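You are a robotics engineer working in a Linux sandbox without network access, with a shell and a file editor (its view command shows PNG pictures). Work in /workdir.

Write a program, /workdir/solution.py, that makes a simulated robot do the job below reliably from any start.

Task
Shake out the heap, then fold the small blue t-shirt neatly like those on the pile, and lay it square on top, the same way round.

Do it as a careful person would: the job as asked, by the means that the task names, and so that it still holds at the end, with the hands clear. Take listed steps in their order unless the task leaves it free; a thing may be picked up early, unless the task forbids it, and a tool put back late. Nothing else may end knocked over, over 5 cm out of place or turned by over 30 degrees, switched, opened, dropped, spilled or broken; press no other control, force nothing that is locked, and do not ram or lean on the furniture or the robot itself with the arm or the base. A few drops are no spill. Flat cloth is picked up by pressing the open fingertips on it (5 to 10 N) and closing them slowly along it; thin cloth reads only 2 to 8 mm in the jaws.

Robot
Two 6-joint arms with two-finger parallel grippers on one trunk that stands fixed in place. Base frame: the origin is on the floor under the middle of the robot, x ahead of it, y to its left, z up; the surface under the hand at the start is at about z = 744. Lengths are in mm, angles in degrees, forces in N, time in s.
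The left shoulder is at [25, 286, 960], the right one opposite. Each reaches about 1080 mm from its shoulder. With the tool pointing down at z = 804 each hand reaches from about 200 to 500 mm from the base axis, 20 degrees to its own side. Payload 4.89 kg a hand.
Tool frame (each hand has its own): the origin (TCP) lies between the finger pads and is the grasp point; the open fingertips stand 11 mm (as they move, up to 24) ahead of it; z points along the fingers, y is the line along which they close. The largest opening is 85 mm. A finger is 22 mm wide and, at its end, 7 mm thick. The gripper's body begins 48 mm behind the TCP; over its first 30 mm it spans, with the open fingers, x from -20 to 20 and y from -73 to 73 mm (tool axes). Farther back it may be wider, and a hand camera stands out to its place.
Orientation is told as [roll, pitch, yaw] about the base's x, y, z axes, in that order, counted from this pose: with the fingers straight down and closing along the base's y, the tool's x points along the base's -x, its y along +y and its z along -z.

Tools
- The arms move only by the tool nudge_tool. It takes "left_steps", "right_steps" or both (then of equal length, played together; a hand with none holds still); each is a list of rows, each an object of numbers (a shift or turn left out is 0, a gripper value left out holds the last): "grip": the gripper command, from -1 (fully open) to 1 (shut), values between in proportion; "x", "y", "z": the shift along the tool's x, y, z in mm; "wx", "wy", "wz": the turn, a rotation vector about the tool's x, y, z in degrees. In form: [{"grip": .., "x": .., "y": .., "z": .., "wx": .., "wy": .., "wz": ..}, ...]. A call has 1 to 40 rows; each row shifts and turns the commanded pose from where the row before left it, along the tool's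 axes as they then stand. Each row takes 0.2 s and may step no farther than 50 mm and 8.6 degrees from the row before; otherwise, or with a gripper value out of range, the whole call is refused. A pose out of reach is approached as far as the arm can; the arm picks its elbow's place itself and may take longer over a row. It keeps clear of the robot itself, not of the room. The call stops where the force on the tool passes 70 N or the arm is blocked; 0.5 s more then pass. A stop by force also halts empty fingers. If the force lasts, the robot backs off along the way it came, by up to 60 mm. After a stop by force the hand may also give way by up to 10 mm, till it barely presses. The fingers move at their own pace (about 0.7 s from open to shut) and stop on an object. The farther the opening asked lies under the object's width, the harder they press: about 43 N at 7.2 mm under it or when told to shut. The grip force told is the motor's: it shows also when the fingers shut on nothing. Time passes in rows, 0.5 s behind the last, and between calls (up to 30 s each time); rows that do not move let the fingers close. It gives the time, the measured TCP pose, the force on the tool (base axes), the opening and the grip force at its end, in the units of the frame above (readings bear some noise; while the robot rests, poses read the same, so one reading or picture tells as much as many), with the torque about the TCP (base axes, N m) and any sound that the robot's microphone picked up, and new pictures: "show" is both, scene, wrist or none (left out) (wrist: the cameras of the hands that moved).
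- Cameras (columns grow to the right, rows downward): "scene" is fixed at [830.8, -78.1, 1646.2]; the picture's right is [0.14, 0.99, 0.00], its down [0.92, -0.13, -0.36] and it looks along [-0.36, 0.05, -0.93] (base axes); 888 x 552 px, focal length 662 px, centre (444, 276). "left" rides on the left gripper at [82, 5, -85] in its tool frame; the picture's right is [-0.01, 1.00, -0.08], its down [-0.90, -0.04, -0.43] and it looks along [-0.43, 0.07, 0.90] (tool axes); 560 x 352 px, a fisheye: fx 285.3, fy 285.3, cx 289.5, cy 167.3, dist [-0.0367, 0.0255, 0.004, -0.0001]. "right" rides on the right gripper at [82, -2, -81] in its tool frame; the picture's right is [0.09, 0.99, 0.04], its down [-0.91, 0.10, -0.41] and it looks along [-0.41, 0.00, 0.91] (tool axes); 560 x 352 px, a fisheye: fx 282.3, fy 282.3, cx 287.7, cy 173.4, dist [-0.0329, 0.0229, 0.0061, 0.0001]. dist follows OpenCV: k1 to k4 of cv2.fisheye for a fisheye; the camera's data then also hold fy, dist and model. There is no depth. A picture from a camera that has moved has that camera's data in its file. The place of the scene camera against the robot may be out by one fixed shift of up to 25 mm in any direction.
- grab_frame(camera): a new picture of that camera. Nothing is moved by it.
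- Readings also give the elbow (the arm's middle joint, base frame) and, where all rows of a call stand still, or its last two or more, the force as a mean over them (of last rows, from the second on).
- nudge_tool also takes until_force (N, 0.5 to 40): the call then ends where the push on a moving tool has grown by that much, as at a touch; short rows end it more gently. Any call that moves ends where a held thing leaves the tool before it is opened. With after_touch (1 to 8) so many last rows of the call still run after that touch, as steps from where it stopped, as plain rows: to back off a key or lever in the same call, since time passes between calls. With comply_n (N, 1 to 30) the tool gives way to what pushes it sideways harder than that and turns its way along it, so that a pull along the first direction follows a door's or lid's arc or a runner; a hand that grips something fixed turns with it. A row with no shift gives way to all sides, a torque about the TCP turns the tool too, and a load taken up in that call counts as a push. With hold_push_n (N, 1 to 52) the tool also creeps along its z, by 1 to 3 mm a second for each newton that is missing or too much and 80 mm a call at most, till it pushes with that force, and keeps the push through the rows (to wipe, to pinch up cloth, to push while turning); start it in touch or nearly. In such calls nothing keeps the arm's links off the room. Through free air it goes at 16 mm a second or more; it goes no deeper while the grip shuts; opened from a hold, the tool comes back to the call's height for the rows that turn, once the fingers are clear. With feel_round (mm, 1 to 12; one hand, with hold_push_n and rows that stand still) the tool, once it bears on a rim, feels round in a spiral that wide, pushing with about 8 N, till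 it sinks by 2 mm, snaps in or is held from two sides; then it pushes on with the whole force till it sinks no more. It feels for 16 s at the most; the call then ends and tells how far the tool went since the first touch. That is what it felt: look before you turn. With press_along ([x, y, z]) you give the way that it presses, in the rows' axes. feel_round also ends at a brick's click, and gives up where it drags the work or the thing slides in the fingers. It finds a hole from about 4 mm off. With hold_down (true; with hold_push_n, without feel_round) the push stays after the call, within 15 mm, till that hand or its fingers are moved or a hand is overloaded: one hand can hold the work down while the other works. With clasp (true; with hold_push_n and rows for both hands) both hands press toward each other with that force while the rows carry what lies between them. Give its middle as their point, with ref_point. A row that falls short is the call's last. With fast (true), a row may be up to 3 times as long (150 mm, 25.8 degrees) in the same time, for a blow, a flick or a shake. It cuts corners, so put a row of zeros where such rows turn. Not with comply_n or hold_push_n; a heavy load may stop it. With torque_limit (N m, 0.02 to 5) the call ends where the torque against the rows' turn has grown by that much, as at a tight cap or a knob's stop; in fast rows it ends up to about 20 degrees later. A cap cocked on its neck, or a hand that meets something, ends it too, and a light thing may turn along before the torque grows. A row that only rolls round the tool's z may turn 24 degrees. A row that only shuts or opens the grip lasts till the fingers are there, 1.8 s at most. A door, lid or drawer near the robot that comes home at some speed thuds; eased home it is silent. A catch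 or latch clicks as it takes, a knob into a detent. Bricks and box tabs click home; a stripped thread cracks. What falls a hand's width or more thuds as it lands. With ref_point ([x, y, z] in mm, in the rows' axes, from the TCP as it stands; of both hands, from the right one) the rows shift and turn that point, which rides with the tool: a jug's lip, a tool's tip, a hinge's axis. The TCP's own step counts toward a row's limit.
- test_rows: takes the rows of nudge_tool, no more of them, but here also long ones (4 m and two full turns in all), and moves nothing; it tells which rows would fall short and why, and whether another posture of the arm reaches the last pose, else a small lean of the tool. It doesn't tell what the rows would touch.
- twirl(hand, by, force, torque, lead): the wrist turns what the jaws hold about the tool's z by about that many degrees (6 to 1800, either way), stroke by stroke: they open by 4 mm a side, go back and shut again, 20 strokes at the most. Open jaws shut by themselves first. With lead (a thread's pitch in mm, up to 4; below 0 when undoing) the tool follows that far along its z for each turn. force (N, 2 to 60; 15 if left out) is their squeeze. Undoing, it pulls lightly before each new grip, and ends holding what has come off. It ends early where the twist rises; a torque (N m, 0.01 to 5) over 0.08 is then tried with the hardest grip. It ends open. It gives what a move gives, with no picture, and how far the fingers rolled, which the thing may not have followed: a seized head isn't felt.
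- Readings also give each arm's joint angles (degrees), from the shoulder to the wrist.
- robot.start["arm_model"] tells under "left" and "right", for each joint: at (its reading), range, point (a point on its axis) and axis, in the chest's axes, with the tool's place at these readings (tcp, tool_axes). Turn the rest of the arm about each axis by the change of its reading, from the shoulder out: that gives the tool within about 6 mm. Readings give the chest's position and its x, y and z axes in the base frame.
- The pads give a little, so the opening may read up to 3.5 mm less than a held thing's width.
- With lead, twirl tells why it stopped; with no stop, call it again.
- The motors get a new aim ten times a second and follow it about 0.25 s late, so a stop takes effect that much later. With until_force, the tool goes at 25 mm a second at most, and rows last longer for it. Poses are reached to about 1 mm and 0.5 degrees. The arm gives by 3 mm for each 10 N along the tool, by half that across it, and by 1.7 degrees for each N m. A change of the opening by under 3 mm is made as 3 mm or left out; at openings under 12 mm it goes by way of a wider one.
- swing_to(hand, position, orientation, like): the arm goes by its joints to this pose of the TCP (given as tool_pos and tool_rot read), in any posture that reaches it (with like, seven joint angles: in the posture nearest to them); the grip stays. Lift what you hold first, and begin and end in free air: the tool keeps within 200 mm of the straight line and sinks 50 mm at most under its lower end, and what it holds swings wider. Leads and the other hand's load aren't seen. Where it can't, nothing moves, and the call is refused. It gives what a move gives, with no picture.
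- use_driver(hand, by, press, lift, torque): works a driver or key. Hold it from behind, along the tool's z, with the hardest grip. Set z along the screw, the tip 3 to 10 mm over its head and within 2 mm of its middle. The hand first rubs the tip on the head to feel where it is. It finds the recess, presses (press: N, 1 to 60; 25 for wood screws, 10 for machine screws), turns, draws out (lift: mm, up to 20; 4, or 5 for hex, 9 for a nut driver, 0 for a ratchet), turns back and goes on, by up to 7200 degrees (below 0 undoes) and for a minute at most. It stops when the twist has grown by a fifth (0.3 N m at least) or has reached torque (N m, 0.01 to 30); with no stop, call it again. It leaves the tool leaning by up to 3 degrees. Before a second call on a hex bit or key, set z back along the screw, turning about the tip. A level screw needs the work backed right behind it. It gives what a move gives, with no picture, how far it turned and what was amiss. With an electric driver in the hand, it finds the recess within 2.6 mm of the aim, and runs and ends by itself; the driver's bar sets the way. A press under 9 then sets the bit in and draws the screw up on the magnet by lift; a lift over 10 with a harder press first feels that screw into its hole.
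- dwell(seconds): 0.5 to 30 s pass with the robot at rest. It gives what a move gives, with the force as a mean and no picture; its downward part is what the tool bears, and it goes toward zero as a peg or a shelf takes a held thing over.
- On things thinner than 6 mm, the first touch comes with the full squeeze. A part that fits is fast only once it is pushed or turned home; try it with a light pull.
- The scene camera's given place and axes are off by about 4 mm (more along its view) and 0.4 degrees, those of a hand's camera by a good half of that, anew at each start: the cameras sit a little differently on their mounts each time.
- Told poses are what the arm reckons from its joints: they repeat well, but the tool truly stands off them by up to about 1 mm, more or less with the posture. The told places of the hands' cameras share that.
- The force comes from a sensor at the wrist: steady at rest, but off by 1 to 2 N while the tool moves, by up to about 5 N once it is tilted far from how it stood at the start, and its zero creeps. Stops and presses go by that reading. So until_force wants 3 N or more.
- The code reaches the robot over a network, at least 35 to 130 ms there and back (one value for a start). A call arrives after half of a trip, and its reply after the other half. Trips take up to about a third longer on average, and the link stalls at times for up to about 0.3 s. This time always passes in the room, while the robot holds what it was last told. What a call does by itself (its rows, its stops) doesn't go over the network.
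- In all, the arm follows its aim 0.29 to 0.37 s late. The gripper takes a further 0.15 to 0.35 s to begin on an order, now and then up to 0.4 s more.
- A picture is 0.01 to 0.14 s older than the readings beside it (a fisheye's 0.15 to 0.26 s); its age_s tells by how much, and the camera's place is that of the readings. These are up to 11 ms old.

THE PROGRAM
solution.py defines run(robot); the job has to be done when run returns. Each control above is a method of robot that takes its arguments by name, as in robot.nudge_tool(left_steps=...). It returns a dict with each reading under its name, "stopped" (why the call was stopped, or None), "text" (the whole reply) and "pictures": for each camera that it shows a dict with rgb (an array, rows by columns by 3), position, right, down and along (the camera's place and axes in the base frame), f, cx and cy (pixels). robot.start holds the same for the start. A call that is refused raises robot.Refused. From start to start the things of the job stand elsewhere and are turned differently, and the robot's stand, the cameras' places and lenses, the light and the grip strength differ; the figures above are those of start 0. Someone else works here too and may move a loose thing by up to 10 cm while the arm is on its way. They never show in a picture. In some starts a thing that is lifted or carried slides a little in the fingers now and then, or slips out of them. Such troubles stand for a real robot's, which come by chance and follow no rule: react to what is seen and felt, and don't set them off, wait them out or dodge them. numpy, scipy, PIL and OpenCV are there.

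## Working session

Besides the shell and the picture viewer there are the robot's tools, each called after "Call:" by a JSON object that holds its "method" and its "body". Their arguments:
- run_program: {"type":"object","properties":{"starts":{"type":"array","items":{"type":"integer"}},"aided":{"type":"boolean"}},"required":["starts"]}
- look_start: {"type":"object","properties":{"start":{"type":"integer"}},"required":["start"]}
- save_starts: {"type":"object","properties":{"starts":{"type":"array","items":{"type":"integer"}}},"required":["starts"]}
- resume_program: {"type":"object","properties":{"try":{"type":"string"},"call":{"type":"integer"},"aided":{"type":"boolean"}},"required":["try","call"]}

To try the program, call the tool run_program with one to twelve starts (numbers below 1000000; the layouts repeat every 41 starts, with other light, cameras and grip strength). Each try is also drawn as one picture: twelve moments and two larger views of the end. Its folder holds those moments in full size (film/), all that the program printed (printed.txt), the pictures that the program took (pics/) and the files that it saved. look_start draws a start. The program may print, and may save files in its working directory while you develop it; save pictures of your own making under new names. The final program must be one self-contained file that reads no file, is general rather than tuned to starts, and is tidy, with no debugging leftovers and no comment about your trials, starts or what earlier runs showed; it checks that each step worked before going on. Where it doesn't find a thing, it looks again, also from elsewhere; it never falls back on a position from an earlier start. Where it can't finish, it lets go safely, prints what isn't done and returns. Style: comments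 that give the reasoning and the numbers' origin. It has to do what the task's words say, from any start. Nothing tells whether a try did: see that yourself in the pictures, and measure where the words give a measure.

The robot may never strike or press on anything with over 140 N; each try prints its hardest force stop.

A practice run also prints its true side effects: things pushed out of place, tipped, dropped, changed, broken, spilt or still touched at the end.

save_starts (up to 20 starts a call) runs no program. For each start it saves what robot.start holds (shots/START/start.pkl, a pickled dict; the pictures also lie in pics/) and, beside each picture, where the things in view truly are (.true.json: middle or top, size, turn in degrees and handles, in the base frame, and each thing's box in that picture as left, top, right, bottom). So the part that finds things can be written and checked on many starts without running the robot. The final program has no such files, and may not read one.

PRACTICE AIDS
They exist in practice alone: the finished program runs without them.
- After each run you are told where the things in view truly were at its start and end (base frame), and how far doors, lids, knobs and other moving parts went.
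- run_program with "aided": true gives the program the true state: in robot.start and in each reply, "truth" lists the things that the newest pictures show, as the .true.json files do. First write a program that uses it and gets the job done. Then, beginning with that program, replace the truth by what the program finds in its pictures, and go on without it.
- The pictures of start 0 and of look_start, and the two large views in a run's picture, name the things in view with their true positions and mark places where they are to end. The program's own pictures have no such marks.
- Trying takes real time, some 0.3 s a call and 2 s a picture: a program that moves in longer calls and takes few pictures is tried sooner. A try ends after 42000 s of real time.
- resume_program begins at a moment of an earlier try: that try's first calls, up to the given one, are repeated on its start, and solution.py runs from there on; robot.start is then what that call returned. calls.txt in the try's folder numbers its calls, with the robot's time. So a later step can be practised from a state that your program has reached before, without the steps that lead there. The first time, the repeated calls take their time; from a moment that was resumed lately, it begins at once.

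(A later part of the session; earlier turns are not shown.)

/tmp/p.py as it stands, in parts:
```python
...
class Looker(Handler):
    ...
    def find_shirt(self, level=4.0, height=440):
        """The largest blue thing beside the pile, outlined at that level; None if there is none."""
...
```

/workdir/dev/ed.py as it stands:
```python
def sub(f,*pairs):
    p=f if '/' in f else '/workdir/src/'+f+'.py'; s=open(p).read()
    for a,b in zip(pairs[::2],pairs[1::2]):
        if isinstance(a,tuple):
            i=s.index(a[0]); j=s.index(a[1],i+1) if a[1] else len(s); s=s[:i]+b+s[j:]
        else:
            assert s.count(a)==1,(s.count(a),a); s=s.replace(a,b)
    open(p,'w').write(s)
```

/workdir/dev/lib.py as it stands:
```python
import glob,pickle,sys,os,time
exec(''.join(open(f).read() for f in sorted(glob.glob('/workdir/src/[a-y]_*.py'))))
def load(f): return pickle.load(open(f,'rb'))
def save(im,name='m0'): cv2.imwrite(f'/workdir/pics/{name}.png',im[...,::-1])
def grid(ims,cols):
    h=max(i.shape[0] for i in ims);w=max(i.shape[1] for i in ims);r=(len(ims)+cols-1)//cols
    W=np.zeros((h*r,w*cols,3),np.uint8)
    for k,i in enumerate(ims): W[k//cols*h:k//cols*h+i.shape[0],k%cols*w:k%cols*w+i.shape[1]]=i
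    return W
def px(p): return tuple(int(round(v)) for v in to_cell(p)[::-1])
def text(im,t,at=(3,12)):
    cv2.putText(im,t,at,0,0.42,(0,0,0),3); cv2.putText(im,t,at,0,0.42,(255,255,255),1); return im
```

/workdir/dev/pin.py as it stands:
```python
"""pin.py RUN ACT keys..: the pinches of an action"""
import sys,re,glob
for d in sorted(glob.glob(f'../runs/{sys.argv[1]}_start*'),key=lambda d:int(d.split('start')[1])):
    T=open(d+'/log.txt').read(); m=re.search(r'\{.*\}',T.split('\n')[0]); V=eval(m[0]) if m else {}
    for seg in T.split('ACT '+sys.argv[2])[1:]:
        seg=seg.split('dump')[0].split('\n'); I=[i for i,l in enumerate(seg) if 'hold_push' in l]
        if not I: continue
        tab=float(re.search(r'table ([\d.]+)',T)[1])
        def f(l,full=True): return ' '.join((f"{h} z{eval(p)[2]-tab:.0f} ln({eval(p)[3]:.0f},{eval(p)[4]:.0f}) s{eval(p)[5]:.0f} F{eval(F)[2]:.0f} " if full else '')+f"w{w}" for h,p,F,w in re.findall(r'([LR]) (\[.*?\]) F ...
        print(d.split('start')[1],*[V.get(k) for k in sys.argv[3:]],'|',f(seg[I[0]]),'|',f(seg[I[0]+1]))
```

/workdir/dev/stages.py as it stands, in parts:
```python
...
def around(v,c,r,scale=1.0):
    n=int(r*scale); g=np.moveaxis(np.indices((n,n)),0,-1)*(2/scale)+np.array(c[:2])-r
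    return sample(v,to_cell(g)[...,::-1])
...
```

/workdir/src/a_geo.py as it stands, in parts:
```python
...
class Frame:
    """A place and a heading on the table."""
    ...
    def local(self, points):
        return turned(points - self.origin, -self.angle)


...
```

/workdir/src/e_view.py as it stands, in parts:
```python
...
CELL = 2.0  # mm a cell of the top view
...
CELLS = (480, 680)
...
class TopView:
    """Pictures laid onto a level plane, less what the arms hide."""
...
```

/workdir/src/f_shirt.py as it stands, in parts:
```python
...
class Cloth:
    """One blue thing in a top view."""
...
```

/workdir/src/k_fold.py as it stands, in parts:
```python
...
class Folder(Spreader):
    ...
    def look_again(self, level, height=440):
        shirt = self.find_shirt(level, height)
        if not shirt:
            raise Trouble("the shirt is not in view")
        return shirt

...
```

View /workdir/pics/m0.png

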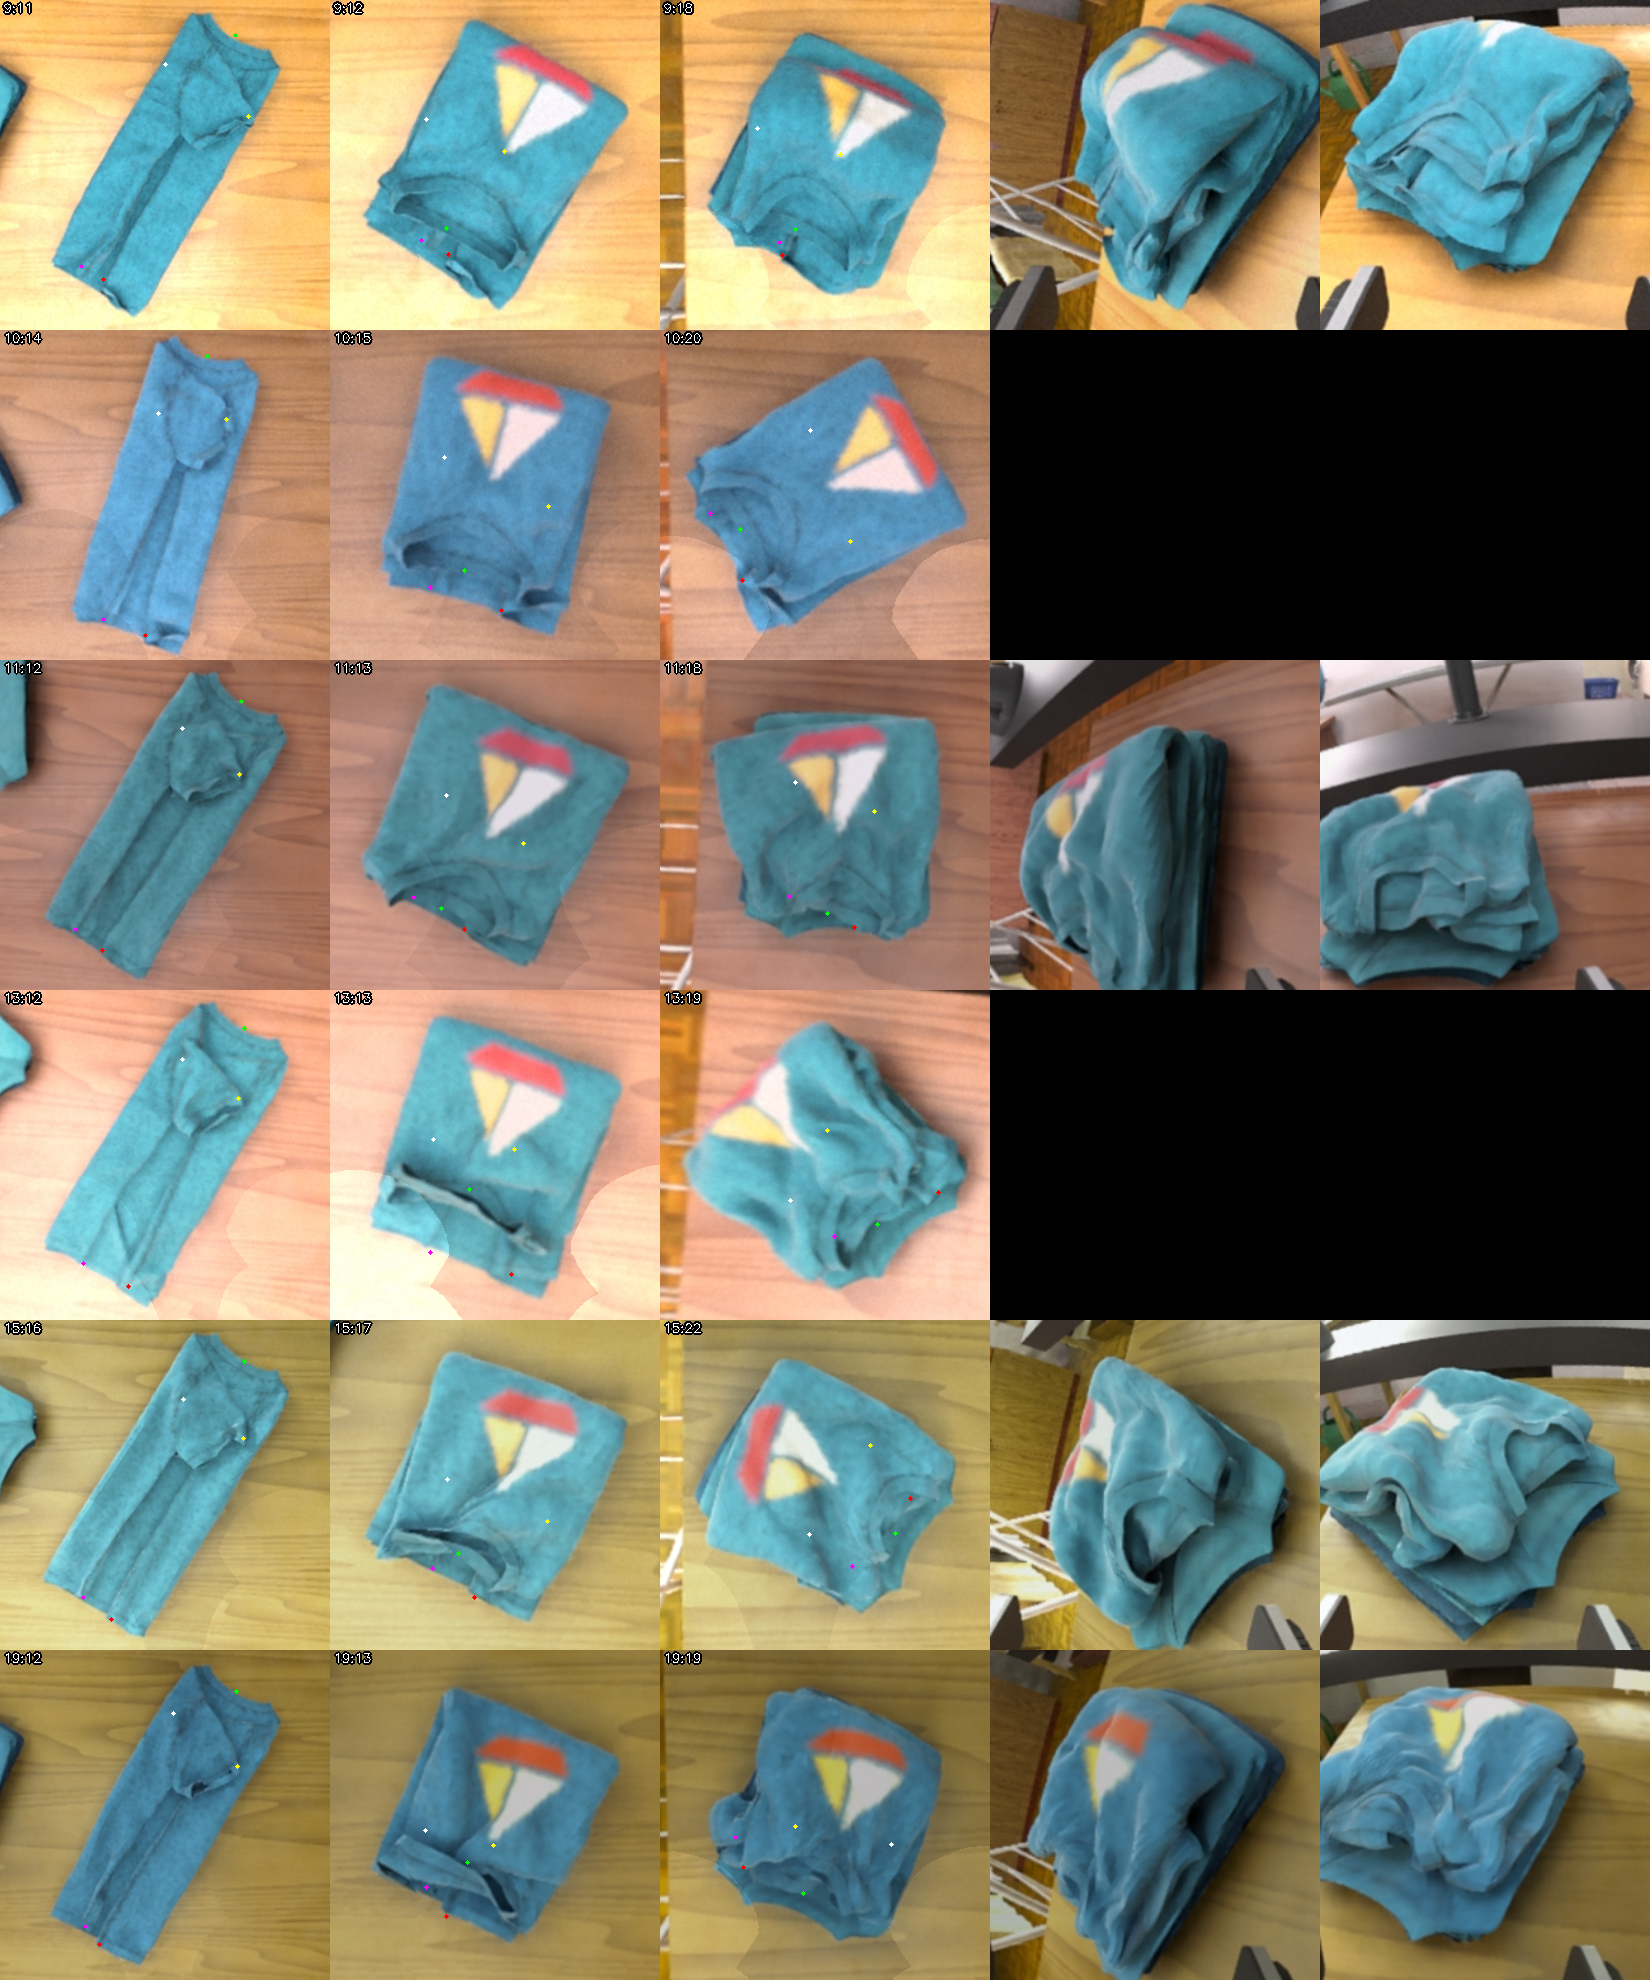

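```bash
cd /workdir/dev; sed -i "s/seg=seg.split('dump')\[0\]/seg=seg.split('ACT ')[0]/" pin.py; python3 pin.py 011 carry back inset sweep drag; for k in 9 10 11 19; do echo "--- $k"; grep -hE "TR |CHECK.*(neat|square)|PILE|pile_moved" ../runs/011_start$k/log.txt | sed 's/^\[[0-9]*s\] //' | grep -v "TR pile\|print=" | cut -c1-215; done; grep -h pile_moved ../runs/011_start*/log.txt | cut -d' ' -f3- | paste -s
```

```text
9 65 24 14 15 | L z7 ln(-12,-22) s-29 F8 w6.5 R z10 ln(24,16) s-29 F7 w6.5 | L z183 ln(-11,-23) s-26 F0 w5.3 R z182 ln(25,20) s-26 F-2 w6.0
10 80 18 8 15 | L z7 ln(-5,-25) s-12 F8 w5.1 R z11 ln(22,21) s-12 F6 w4.9 | L z165 ln(-21,-14) s-57 F0 w4.3 R z166 ln(30,13) s-58 F-0 w4.3
11 55 24 20 15 | L z7 ln(-10,-23) s-24 F8 w3.7 R z12 ln(45,-11) s136 F6 w4.1 | L z177 ln(-0,-24) s-2 F0 w3.7 R z178 ln(15,13) s164 F-1 w3.7
13 80 24 14 0 | L z8 ln(-8,-24) s-19 F7 w6.7 R z10 ln(39,0) s141 F6 w4.3 | L z166 ln(18,-20) s43 F-1 w6.5 R z167 ln(17,14) s193 F1 w4.1
15 65 24 20 15 | L z7 ln(-3,-27) s-26 F8 w8.2 R z11 ln(38,-4) s135 F5 w6.1 | L z169 ln(58,-23) s57 F-5 w7.1 R z169 ln(27,-26) s209 F-0 w5.1
19 80 24 20 0 | L z9 ln(-10,-23) s-24 F6 w3.9 R z6 ln(17,20) s-24 F6 w3.9 | L z117 ln(-10,-24) s-22 F2 w3.9 R z115 ln(17,24) s-22 F0 w3.7
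--- 9
PILE [490.2  45.2] -26.0 218.4 177.9 35.2 fill 0.96 print [-56.8   2.4]
TR strip top 37 own [[-193, -10, 21], [-192, 27, 31], [119, -71, 34], [123, 71, 13]] neck,c [[211, 5, 2], [15, 2, 9]] box [[-212, -72, 5], [205, -70, 14], [210, 79, 12], [-209, 67, 12]]
CHECK the folded shirt is not neat length=4 width=-47! taper=144! bulge=22! fill=106! aside=21! collar=18
TR packet top 51 own [[88, 6, 21], [89, -22, 27], [-18, 7, 16], [-10, -69, 21]] neck,c [[69, -6, 31], [-17, -3, 17]] box [[112, 68, 6], [-106, 84, 20], [-109, -80, 18], [100, -77, 10]]
CHECK pressed not neat length=7 width=-45! taper=139! bulge=17! fill=105! aside=17! collar=22
TR pressed top 47 own [[91, 5, 20], [91, -22, 28], [-17, 6, 16], [-11, -71, 22]] neck,c [[68, -2, 28], [-17, -4, 15]] box [[114, 67, 6], [-110, 81, 16], [-113, -82, 8], [102, -77, 10]]
PILE [490.  45.] -25.8 218.2 177.4 35.3 fill 0.95 print [-56.5   2.5]
pile_moved False [-7.4 11.8]
TR over top 207 own [[46, 3, 157], [47, -11, 172], [-51, 4, 143], [-42, -66, 166]] neck,c [[20, 0, 190], [-37, -4, 136]] box [[62, 66, 171], [-88, 79, 78], [-71, -83, 76], [46, -68, 170]]
PILE [491.7  43.7] -25.7 210.3 171.6 77.3 fill 0.95 print [-62.5   1.5]
CHECK the shirt is not square on the pile height=42 overhang=0 offset=19
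TR result top 95 own [[93, -3, 61], [84, -10, 65], [-12, 5, 70], [-1, -72, 80]] neck,c [[68, -2, 65], [-7, -4, 60]] box [[95, 71, 42], [-86, 76, 47], [-73, -86, 49], [85, -79, 45]]
--- 10
PILE [537.4  -0.3] -57.9 218.4 179.9 34.2 fill 0.95 print [-55.2   2.6]
TR strip top 34 own [[-208, -32, 25], [-204, 32, 12], [128, -51, 25], [106, 46, 19]] neck,c [[206, 3, 2], [14, -3, 9]] box [[-220, -88, 7], [205, -75, 11], [207, 78, 11], [-213, 72, 7]]
CHECK the folded shirt is not neat length=2 width=-40! taper=157! bulge=20! fill=102! aside=13 collar=3
TR packet top 49 own [[103, 30, 25], [95, -38, 13], [1, 52, 9], [-23, -50, 15]] neck,c [[74, -11, 23], [-14, 2, 15]] box [[119, 84, 7], [-97, 92, 16], [-112, -79, 9], [104, -76, 6]]
PILE [537.4  -0.3] -57.8 218.3 179.4 34.7 fill 0.96 print [-55.1   2.8]
pile_moved False [-14.2  12.4]
TR over top 180 own [[74, 23, 147], [62, -42, 130], [-22, 49, 144], [-46, -49, 149]] neck,c [[48, -13, 148], [-33, 0, 134]] box [[91, 72, 169], [-103, 91, 110], [-97, -81, 77], [67, -78, 137]]
pile_moved False [-14.2  12.4]
TR over top 77 own [[69, 220, 63], [90, 156, 53], [-33, 198, 45], [-11, 93, 56]] neck,c [[65, 173, 57], [-25, 147, 53]] box [[61, 274, 41], [-136, 198, 57], [-80, 35, 45], [109, 117, 50]]
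--- 11
PILE [384.8 -31.7] -1.9 218.4 178.2 36.0 fill 0.96 print [-55.6   2.4]
TR strip top 34 own [[-210, -18, 18], [-205, 31, 16], [112, -54, 26], [125, 51, 8]] neck,c [[204, -1, 2], [12, -1, 8]] box [[-221, -86, 4], [203, -72, 10], [203, 81, 15], [-209, 81, 4]]
CHECK the folded shirt is not neat length=-9 width=6 taper=-24 bulge=6 fill=97 aside=5 collar=-10
TR packet top 44 own [[97, 20, 18], [90, -34, 14], [4, 37, 9], [-7, -45, 23]] neck,c [[89, -7, 12], [-10, 1, 14]] box [[110, 88, 3], [-99, 88, 23], [-93, -94, 23], [91, -84, 13]]
PILE [385.2 -31.7] -1.8 219.0 178.3 35.9 fill 0.96 print [-55.7   2.3]
pile_moved False [-10.7   2.3]
TR over top 206 own [[57, 26, 139], [33, -42, 131], [-33, 29, 125], [-59, -42, 123]] neck,c [[38, -12, 151], [-33, -5, 131]] box [[33, -80, 145], [43, 87, 153], [-100, 73, 96], [-72, -109, 107]]
PILE [385.9 -38.5] 4.0 211.1 190.2 84.1 fill 0.93 print [-55.4   8.1]
CHECK the shirt is not square on the pile height=48 overhang=29! offset=12
TR result top 96 own [[92, 18, 52], [66, -42, 44], [-13, 32, 62], [-38, -41, 65]] neck,c [[80, -8, 44], [-8, -5, 59]] box [[83, -65, 41], [90, 80, 49], [-93, 81, 58], [-69, -114, 57]]
--- 19
PILE [497.  35.] -22.5 218.8 178.6 33.0 fill 0.96 print [-56.6   2.5]
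TR strip top 35 own [[-214, -11, 17], [-200, 20, 14], [111, -59, 27], [132, 59, 11]] neck,c [[205, -5, 2], [12, -1, 8]] box [[-213, -79, 4], [201, -83, 9], [211, 67, 4], [-212, 72, 9]]
CHECK the folded shirt is not neat length=-23! width=-13 taper=-17 bulge=5 fill=98 aside=2 collar=-25!
TR packet top 45 own [[100, 2, 17], [84, -25, 12], [23, 13, 11], [38, -49, 18]] neck,c [[47, -2, 34], [-1, 0, 15]] box [[102, 69, 2], [-96, 79, 22], [-86, -83, 15], [95, -80, 8]]
CHECK pressed not neat length=-21 width=-12 taper=-1 bulge=4 fill=97 aside=3 collar=-23!
TR pressed top 46 own [[101, -1, 17], [84, -29, 12], [25, 12, 11], [37, -50, 19]] neck,c [[50, -2, 33], [-2, 0, 13]] box [[106, 66, 2], [-96, 79, 12], [-84, -87, 8], [94, -84, 8]]
PILE [496.9  34.7] -22.2 218.9 178.6 32.9 fill 0.95 print [-56.4   2.6]
pile_moved False [17.8 -0.1]
TR over top 133 own [[73, -57, 42], [48, -70, 64], [18, -30, 57], [7, 57, 42]] neck,c [[67, 4, 66], [-13, -10, 71]] box [[57, 88, 99], [-68, 72, 68], [-94, -87, 69], [66, -86, 81]]
PILE [496.1  30.8] -23.2 212.3 177.8 73.0 fill 0.93 print [-50.9   6. ]
CHECK the shirt is not square on the pile height=40 overhang=17 offset=7
TR result top 87 own [[73, -57, 36], [50, -74, 40], [20, -28, 45], [3, 59, 39]] neck,c [[74, 1, 60], [-8, -10, 55]] box [[74, 83, 52], [-79, 75, 53], [-86, -89, 55], [63, -95, 49]]
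False [-14.2  12.4]	False [-14.2  12.4]	False [-10.7   2.3]	True [18.   6.4]	False [-4.4 20.9]	True [-4.4 20.9]	True [ 2.6 18.4]	True [ 2.6 18.4]	False [26.1  4.4]	True [-1.5 18.3]	False None	True [  8.  -18.1]	False [17.8 -0.1]	False [18.3 -0.7]	False [-7.4 11.8]
```

```bash
cd /workdir/dev; python3 - <<'EOF'
from ed import sub
sub('e_view','def outline','''def with_print(mask):
    """A print that runs over a folded edge leaves a deep bay in the mask, which is filled here."""
    hull = cv2.fillConvexPoly(np.zeros(CELLS, np.uint8), cv2.convexHull(np.argwhere(mask)[:, ::-1]), 1) > 0
    bays = ndi.binary_opening(hull & ~mask)
    return ndi.binary_fill_holes(mask | ndi.binary_propagation(bays & (ndi.distance_transform_edt(hull) * CELL > 45), mask=bays))


def outline''')
sub('h_look','Cloth(view, part) for','Cloth(view, with_print(part)) for','def find_shirt(self, level=4.0, height=440):','def find_shirt(self, level=4.0, height=440, folded=False):','else Cloth(view, mask)','else Cloth(view, with_print(mask) if folded else mask)')
sub('k_fold','def look_again(self, level, height=440):\n        shirt = self.find_shirt(level, height)','def look_again(self, *how):\n        shirt = self.find_shirt(*how)','look_again(18, 380)','look_again(18, 380, True)')
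EOF
cat > t20.py <<'EOF'
from stages import *
ims=[]
for k in range(8,20):
    S=load(f'../runs/011_start{k}/state.pkl'); p=Frame(S['pile']['origin'],S['pile']['angle'])
    for f in sorted(glob.glob(f'../runs/011_start{k}/*scene.pkl'))[(S['shift'] is not None):]:
        d=load(f); v=TopView(d['shots'],S['table']+S['top']); sh=S['shift'] if S['shift'] is not None else 0
        was=(abs(p.local(v.points-sh))<[91,81]).all(-1); bad=was&v.seen&(v.blue<0.6*v.wood); im=v.rgb.copy(); im[bad^ndi.binary_erosion(bad)]=(255,0,255); im[was^ndi.binary_erosion(was)]=255
        ims.append(text(around(im,p.origin,180),f'{k} {bad.sum()*4}'))
save(grid(ims,8))
EOF
python3 t20.py
```

```text
(no output)
```

View /workdir/pics/m0.png

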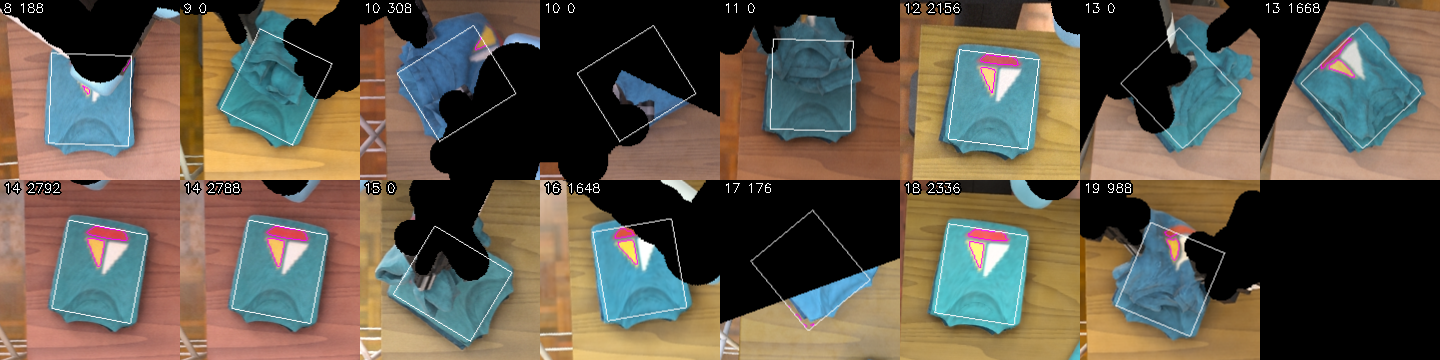

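```bash
cd /workdir; wc -l src/*.py dev/*.py; cat src/a_geo.py src/c_body.py src/d_room.py
```

```text
    93 src/a_geo.py
   146 src/b_arm.py
   138 src/c_body.py
    38 src/d_room.py
    94 src/e_view.py
    99 src/f_shirt.py
   111 src/g_hands.py
   104 src/h_look.py
   123 src/i_lay.py
   154 src/j_spread.py
   155 src/k_fold.py
    15 dev/close.py
    48 dev/dbg.py
    20 dev/e1.py
    32 dev/e2.py
    18 dev/e3.py
   102 dev/e4.py
    40 dev/e5.py
    65 dev/e6.py
    28 dev/e7.py
    32 dev/e8.py
     8 dev/ed.py
    31 dev/fake.py
    31 dev/geo.py
    10 dev/hangs.py
     1 dev/keys.py
    30 dev/kin.py
    12 dev/lib.py
    12 dev/mkstate.py
    12 dev/mont.py
    39 dev/mot.py
    10 dev/pin.py
    12 dev/res.py
    29 dev/stages.py
     1 dev/state.py
    28 dev/t1.py
    31 dev/t10.py
    39 dev/t11.py
     6 dev/t12.py
    21 dev/t13.py
    20 dev/t14.py
     8 dev/t15.py
    11 dev/t16.py
    12 dev/t17.py
     6 dev/t18.py
    12 dev/t19.py
    35 dev/t2.py
     9 dev/t20.py
    25 dev/t3.py
    16 dev/t4.py
     7 dev/t5.py
     8 dev/t6.py
    14 dev/t7.py
    17 dev/t8.py
    10 dev/t9.py
     6 dev/v1.py
    28 dev/vis.py
    11 dev/why.py
  2273 total
import collections
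import contextlib
import itertools

import cv2
import numpy as np
from scipy import ndimage as ndi
from scipy.spatial import cKDTree
from scipy.spatial.transform import Rotation

HANDS = ("left", "right")
LEFT, RIGHT = 0, 1
DOWN = np.diag([-1.0, 1.0, -1.0])  # tool axes at roll = pitch = yaw = 0
UP = np.array([0.0, 0.0, 1.0])


class Trouble(Exception):
    """A step did not work; the caller looks again and decides anew."""


class OutOfReach(Trouble):
    """No way was found for the arms, and nothing has moved."""


# ---------------------------------------------------------------- geometry

def norm(v):
    return np.linalg.norm(v, axis=-1)


def dot(a, b):
    return np.einsum("...i,...i->...", a, b)


def unit(v):
    v = np.asarray(v, float)
    return v / np.maximum(norm(v), 1e-9)[..., None]


def heading(v):
    return float(np.degrees(np.arctan2(v[1], v[0])))


def toward(degrees):
    return np.array([np.cos(np.radians(degrees)), np.sin(np.radians(degrees))])


def wrap(degrees):
    return (degrees + 180.0) % 360.0 - 180.0


def turned(points, degrees):
    """Points (2D or 3D) turned about the vertical through the origin."""
    c, s = toward(degrees)
    out = np.array(points, float)
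    out[..., :2] = out[..., :2] @ np.array([[c, s], [-s, c]])
    return out


class Frame:
    """A place and a heading on the table."""

    def __init__(self, origin, angle):
        self.origin, self.angle = np.asarray(origin, float), angle

    def place(self, points):
        return self.origin + turned(points, self.angle)

    def local(self, points):
        return turned(points - self.origin, -self.angle)


def project(cam, points):
    """Pixels of base-frame points; what lies behind the lens lands far outside."""
    d = np.asarray(points, float) - cam["position"]
    x, y, z = (d @ np.asarray(cam[k]) for k in ("right", "down", "along"))
    r = np.maximum(np.hypot(x, y), 1e-9)
    angle = np.arctan2(r, z)
    if cam.get("model") == "fisheye":
        bent = angle * np.polyval([*cam["dist"][::-1], 1.0], angle ** 2)
    else:
        bent = np.tan(np.minimum(angle, 1.45))
    scale = np.where(angle < 1.45, bent, 50.0) / r
    return np.stack([cam["cx"] + cam["f"] * x * scale,
                     cam["cy"] + cam.get("fy", cam["f"]) * y * scale], -1)


def sample(image, pixels):
    """Image values at a 2D array of pixels, zero outside the picture."""
    pixels = pixels.astype(np.float32)
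    return cv2.remap(image, pixels[..., 0], pixels[..., 1], cv2.INTER_LINEAR)


# ---------------------------------------------------------------- moving

ROW_TIME = 0.2
FULL_OPEN = 85.0
PARKED = np.array([150.0, -60.0, 1080.0, 0.0, 0.0, 60.0])  # right hand, over the robot's own bench


class Body:
    """The two arms: plans paths, plays them as rows and keeps the commanded poses."""

    def __init__(self, robot, table):
        self.robot = robot
        self.reply = robot.start
        self.planner = Planner(table)
        self.aim = np.zeros((2, 6))
        self.aim = self.measured()

    def reading(self, name):
        return np.array([self.reply[f"{hand}_{name}"] for hand in HANDS], float)

    def measured(self):
        axes = Rotation.from_euler("xyz", self.reading("tool_rot"), degrees=True).as_matrix() @ DOWN
        return np.array([pose_of(*hand) for hand in zip(self.reading("tool_pos"), axes, self.aim[:, 5])])

    def off_aim(self):
        return norm((self.measured() - self.aim)[:, :3]).max()

    def picture(self, camera):
        return self.robot.grab_frame(camera=camera)["pictures"][camera]

    def send(self, rows, **options):
        self.reply = self.robot.nudge_tool(**{f"{HANDS[h]}_steps": r for h, r in rows.items()}, **options)

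    def play(self, path, speed=225.0, opening=None, **options):
        """Goes through the (n, 2, 6) poses at that speed (mm/s); opening is {hand: mm}."""
        opening = opening or {}
        path = np.concatenate([self.aim[None], path])
        hands = [h for h in (LEFT, RIGHT) if h in opening or np.ptp(path[:, h], axis=0).max() > 0.01]
        if not hands:
            return
        shifts, turns = self.steps(path)
        if not options.get("fast"):
            rows = np.maximum(norm(shifts) / (speed * ROW_TIME), norm(turns) / 7.8).max(1) + 1e-6
            clock = np.concatenate([[0], np.cumsum(rows)])
            ticks = np.linspace(0, clock[-1], int(np.ceil(clock[-1])) + 1)
            path = np.apply_along_axis(lambda values: np.interp(ticks, clock, values), 0, path)
            shifts, turns = self.steps(path)
        rows = {h: as_rows(shifts[:, h], turns[:, h]) for h in hands}
        for hand, width in opening.items():
            rows[hand][0].update(grip_row(width))
        for first in range(0, len(shifts), 40):
            self.send({h: r[first:first + 40] for h, r in rows.items()}, **options)
            self.aim = path[min(first + 40, len(shifts))].copy()
            # A hand that runs out of a quick move reads up to 10 mm behind its aim.
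            if not self.reply["stopped"] and self.off_aim() > 12:
                self.reply = self.robot.dwell(seconds=0.5)
            if self.reply["stopped"] or self.off_aim() > 20:
                self.aim = self.measured()
                if "changed by as much" in (self.reply["stopped"] or ""):  # the touch that was asked for
                    return
                raise Trouble(self.reply["stopped"] or "a hand fell short of its aim")

    @staticmethod
    def steps(path):
        """Shifts and turns from pose to pose, in the tool's axes."""
        axes = tool_axes(path)
        back = axes[:-1].swapaxes(-1, -2)
        shifts = (back @ np.diff(path[..., :3] - TIP * axes[..., 2], axis=0)[..., None])[..., 0]
        turns = Rotation.from_matrix((back @ axes[1:]).reshape(-1, 3, 3)).as_rotvec(degrees=True)
        return shifts, turns.reshape(shifts.shape)

    def in_reach(self, path):
        """Whether the robot itself agrees that it can follow the poses from where it is."""
        picks = np.unique(np.linspace(0, len(path) - 1, 40).round().astype(int))
        shifts, turns = self.steps(np.concatenate([self.aim[None], path[picks]]))
        rows = {f"{hand}_steps": as_rows(shifts[:, h], turns[:, h]) for h, hand in enumerate(HANDS)}
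        return "fall short" not in self.robot.test_rows(**rows)["text"]

    def settle(self, seconds=0.5):
        """Rests in free air, where the hands stand at their aims."""
        self.reply = self.robot.dwell(seconds=seconds)
        self.aim = self.measured()

    def shifted(self, hands, shift):
        poses = self.aim.copy()
        poses[hands, :3] += shift
        return poses

    def leg(self, start, goal, give_way=0.0):
        """A bowed way between two pairs of poses; the right hand keeps aside by up to give_way mm."""
        count = int(max(norm((goal - start)[:, :3]).max() / 40, abs(goal - start)[:, 3:].max() / 15)) + 4
        shares = np.linspace(0, 1, count)[:, None, None]
        wish = start + (goal - start) * shares
        bulge = np.sin(np.pi * shares[:, 0]) ** 0.5
        wish[:, :, 2] += bulge * np.minimum([60 + give_way / 2, 60], 0.5 * norm((goal - start)[:, :2]) + give_way)
        wish[:, RIGHT, :2] += give_way * bulge * unit(PARKED[:2] - wish[:, RIGHT, :2])
        weight = np.tile([0.01, 0.01, 0.1, 0.01, 0.01, 0.01], (count, 2, 1))
        weight[[0, -1]] = Planner.FIXED
        if not give_way:
            weight[:, abs(goal - start).max(1) < 0.01] = Planner.FIXED
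        return self.planner.refine(wish, wish, weight)[0]

    def route(self, start, goal):
        """A clear way for both hands, at once or else one after the other; None if there is none."""
        allowed = max(10, 2 + self.planner.shortfall(np.array([start, goal])).max())
        left_first, right_first = np.array([[goal[LEFT], start[RIGHT]], [start[LEFT], goal[RIGHT]]])
        for stops, give_way in (([], 0), ([left_first], 0), ([right_first], 0), ([], 150), ([], 300)):
            stops = [start, *stops, goal]
            path = np.vstack([self.leg(a, b, give_way) for a, b in zip(stops, stops[1:])])
            if self.planner.worst(path) <= allowed:
                return path
        return None

    def travel(self, goal, opening=None):
        path = self.route(self.aim, np.array(goal))
        if path is None:
            raise Trouble("no clear way for the arms")
        self.play(path[1:], opening=opening)

    def aim_camera(self, eye, lean, spin=0.0):
        """Brings the left camera to the place eye, the right hand out of its view."""
        pose = np.array([0, 0, 0, *lean, spin], float)
        pose[:3] = eye - tool_axes(pose) @ [80, 0, -83 - TIP]  # the camera's place on the hand
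        wish = np.array([[pose, PARKED]])
        weight = np.array([[[0.05, 0.05, 0.02, 0.2, 0.2, 0.2], [Planner.FIXED] * 6]])
        self.travel(self.planner.refine(wish, wish, weight)[0][0], opening={LEFT: FULL_OPEN})
        self.settle()  # pictures are up to 0.26 s older than their poses
        return self.picture("left")


def as_rows(shifts, turns):
    return [dict(zip(("x", "y", "z", "wx", "wy", "wz"), row)) for row in np.hstack([shifts, turns]).tolist()]


def grip_row(width):
    return {"grip": float(1 - 2 * width / FULL_OPEN)}


# ---------------------------------------------------------------- the airer

# Its bars about the crossing of the side that faces the table (z from the table top),
# triangulated from pictures: two slanted poles, two top rails, two middle rails.
AIRER = np.array([[[0, 0, -22], [-211, 0, 553]], [[0, 0, -22], [211, 0, 553]],
                  [[-211, 0, 553], [-211, -600, 553]], [[211, 0, 553], [211, -600, 553]],
                  [[-128, 0, 318], [-128, -600, 318]], [[128, 0, 318], [128, -600, 318]]], float)


def airer_distance(points):
    """From the wedge that the bars enclose, in the airer's own frame; negative inside."""
    x, y, z = np.moveaxis(points, -1, 0)
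    beyond = np.stack([y, z - 553, 0.939 * abs(x) - 0.344 * (z + 22)], -1)
    return norm(np.maximum(beyond, 0)) + np.minimum(beyond.max(-1), 0)


def find_airer(cams, table):
    """Places the airer's bars where all pictures show thin white lines."""
    lines = []
    for cam in cams:
        pale = cv2.GaussianBlur(cam["rgb"].min(-1).astype(np.float32), (0, 0), 1.0)
        lines.append(np.minimum(cv2.morphologyEx(pale, cv2.MORPH_TOPHAT, np.ones((21, 21))), 70))
    shares = np.linspace(0.05, 1, 16)[:, None]
    marks = np.concatenate([a + (b - a) * shares * (1 if i < 2 else 0.2)  # washing hides the rails
                            for i, (a, b) in enumerate(AIRER[:4])])
    best = np.array([650.0, -170.0, 0.0])
    for span, step, blur in ((200, 10, 4.0), (16, 4, 1.5)):
        shifts = np.arange(-span, span + 1.0, step)
        places = np.array([(best[0] + x, best[1] + y, table) for x in shifts for y in shifts])
        images = [cv2.GaussianBlur(line, (0, 0), blur) for line in lines]
        yaws = best[2] + np.linspace(-1, 1, 9) * (2 + span / 20)
        scores = np.array([sum(sample(image, project(cam, places[:, None] + turned(marks, yaw))).mean(1)
                               for image, cam in zip(images, cams)) for yaw in yaws])
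        i, j = np.unravel_index(scores.argmax(), scores.shape)
        best = np.array([*places[j, :2], yaws[i]])
    return Frame(best[:2], best[2])
```

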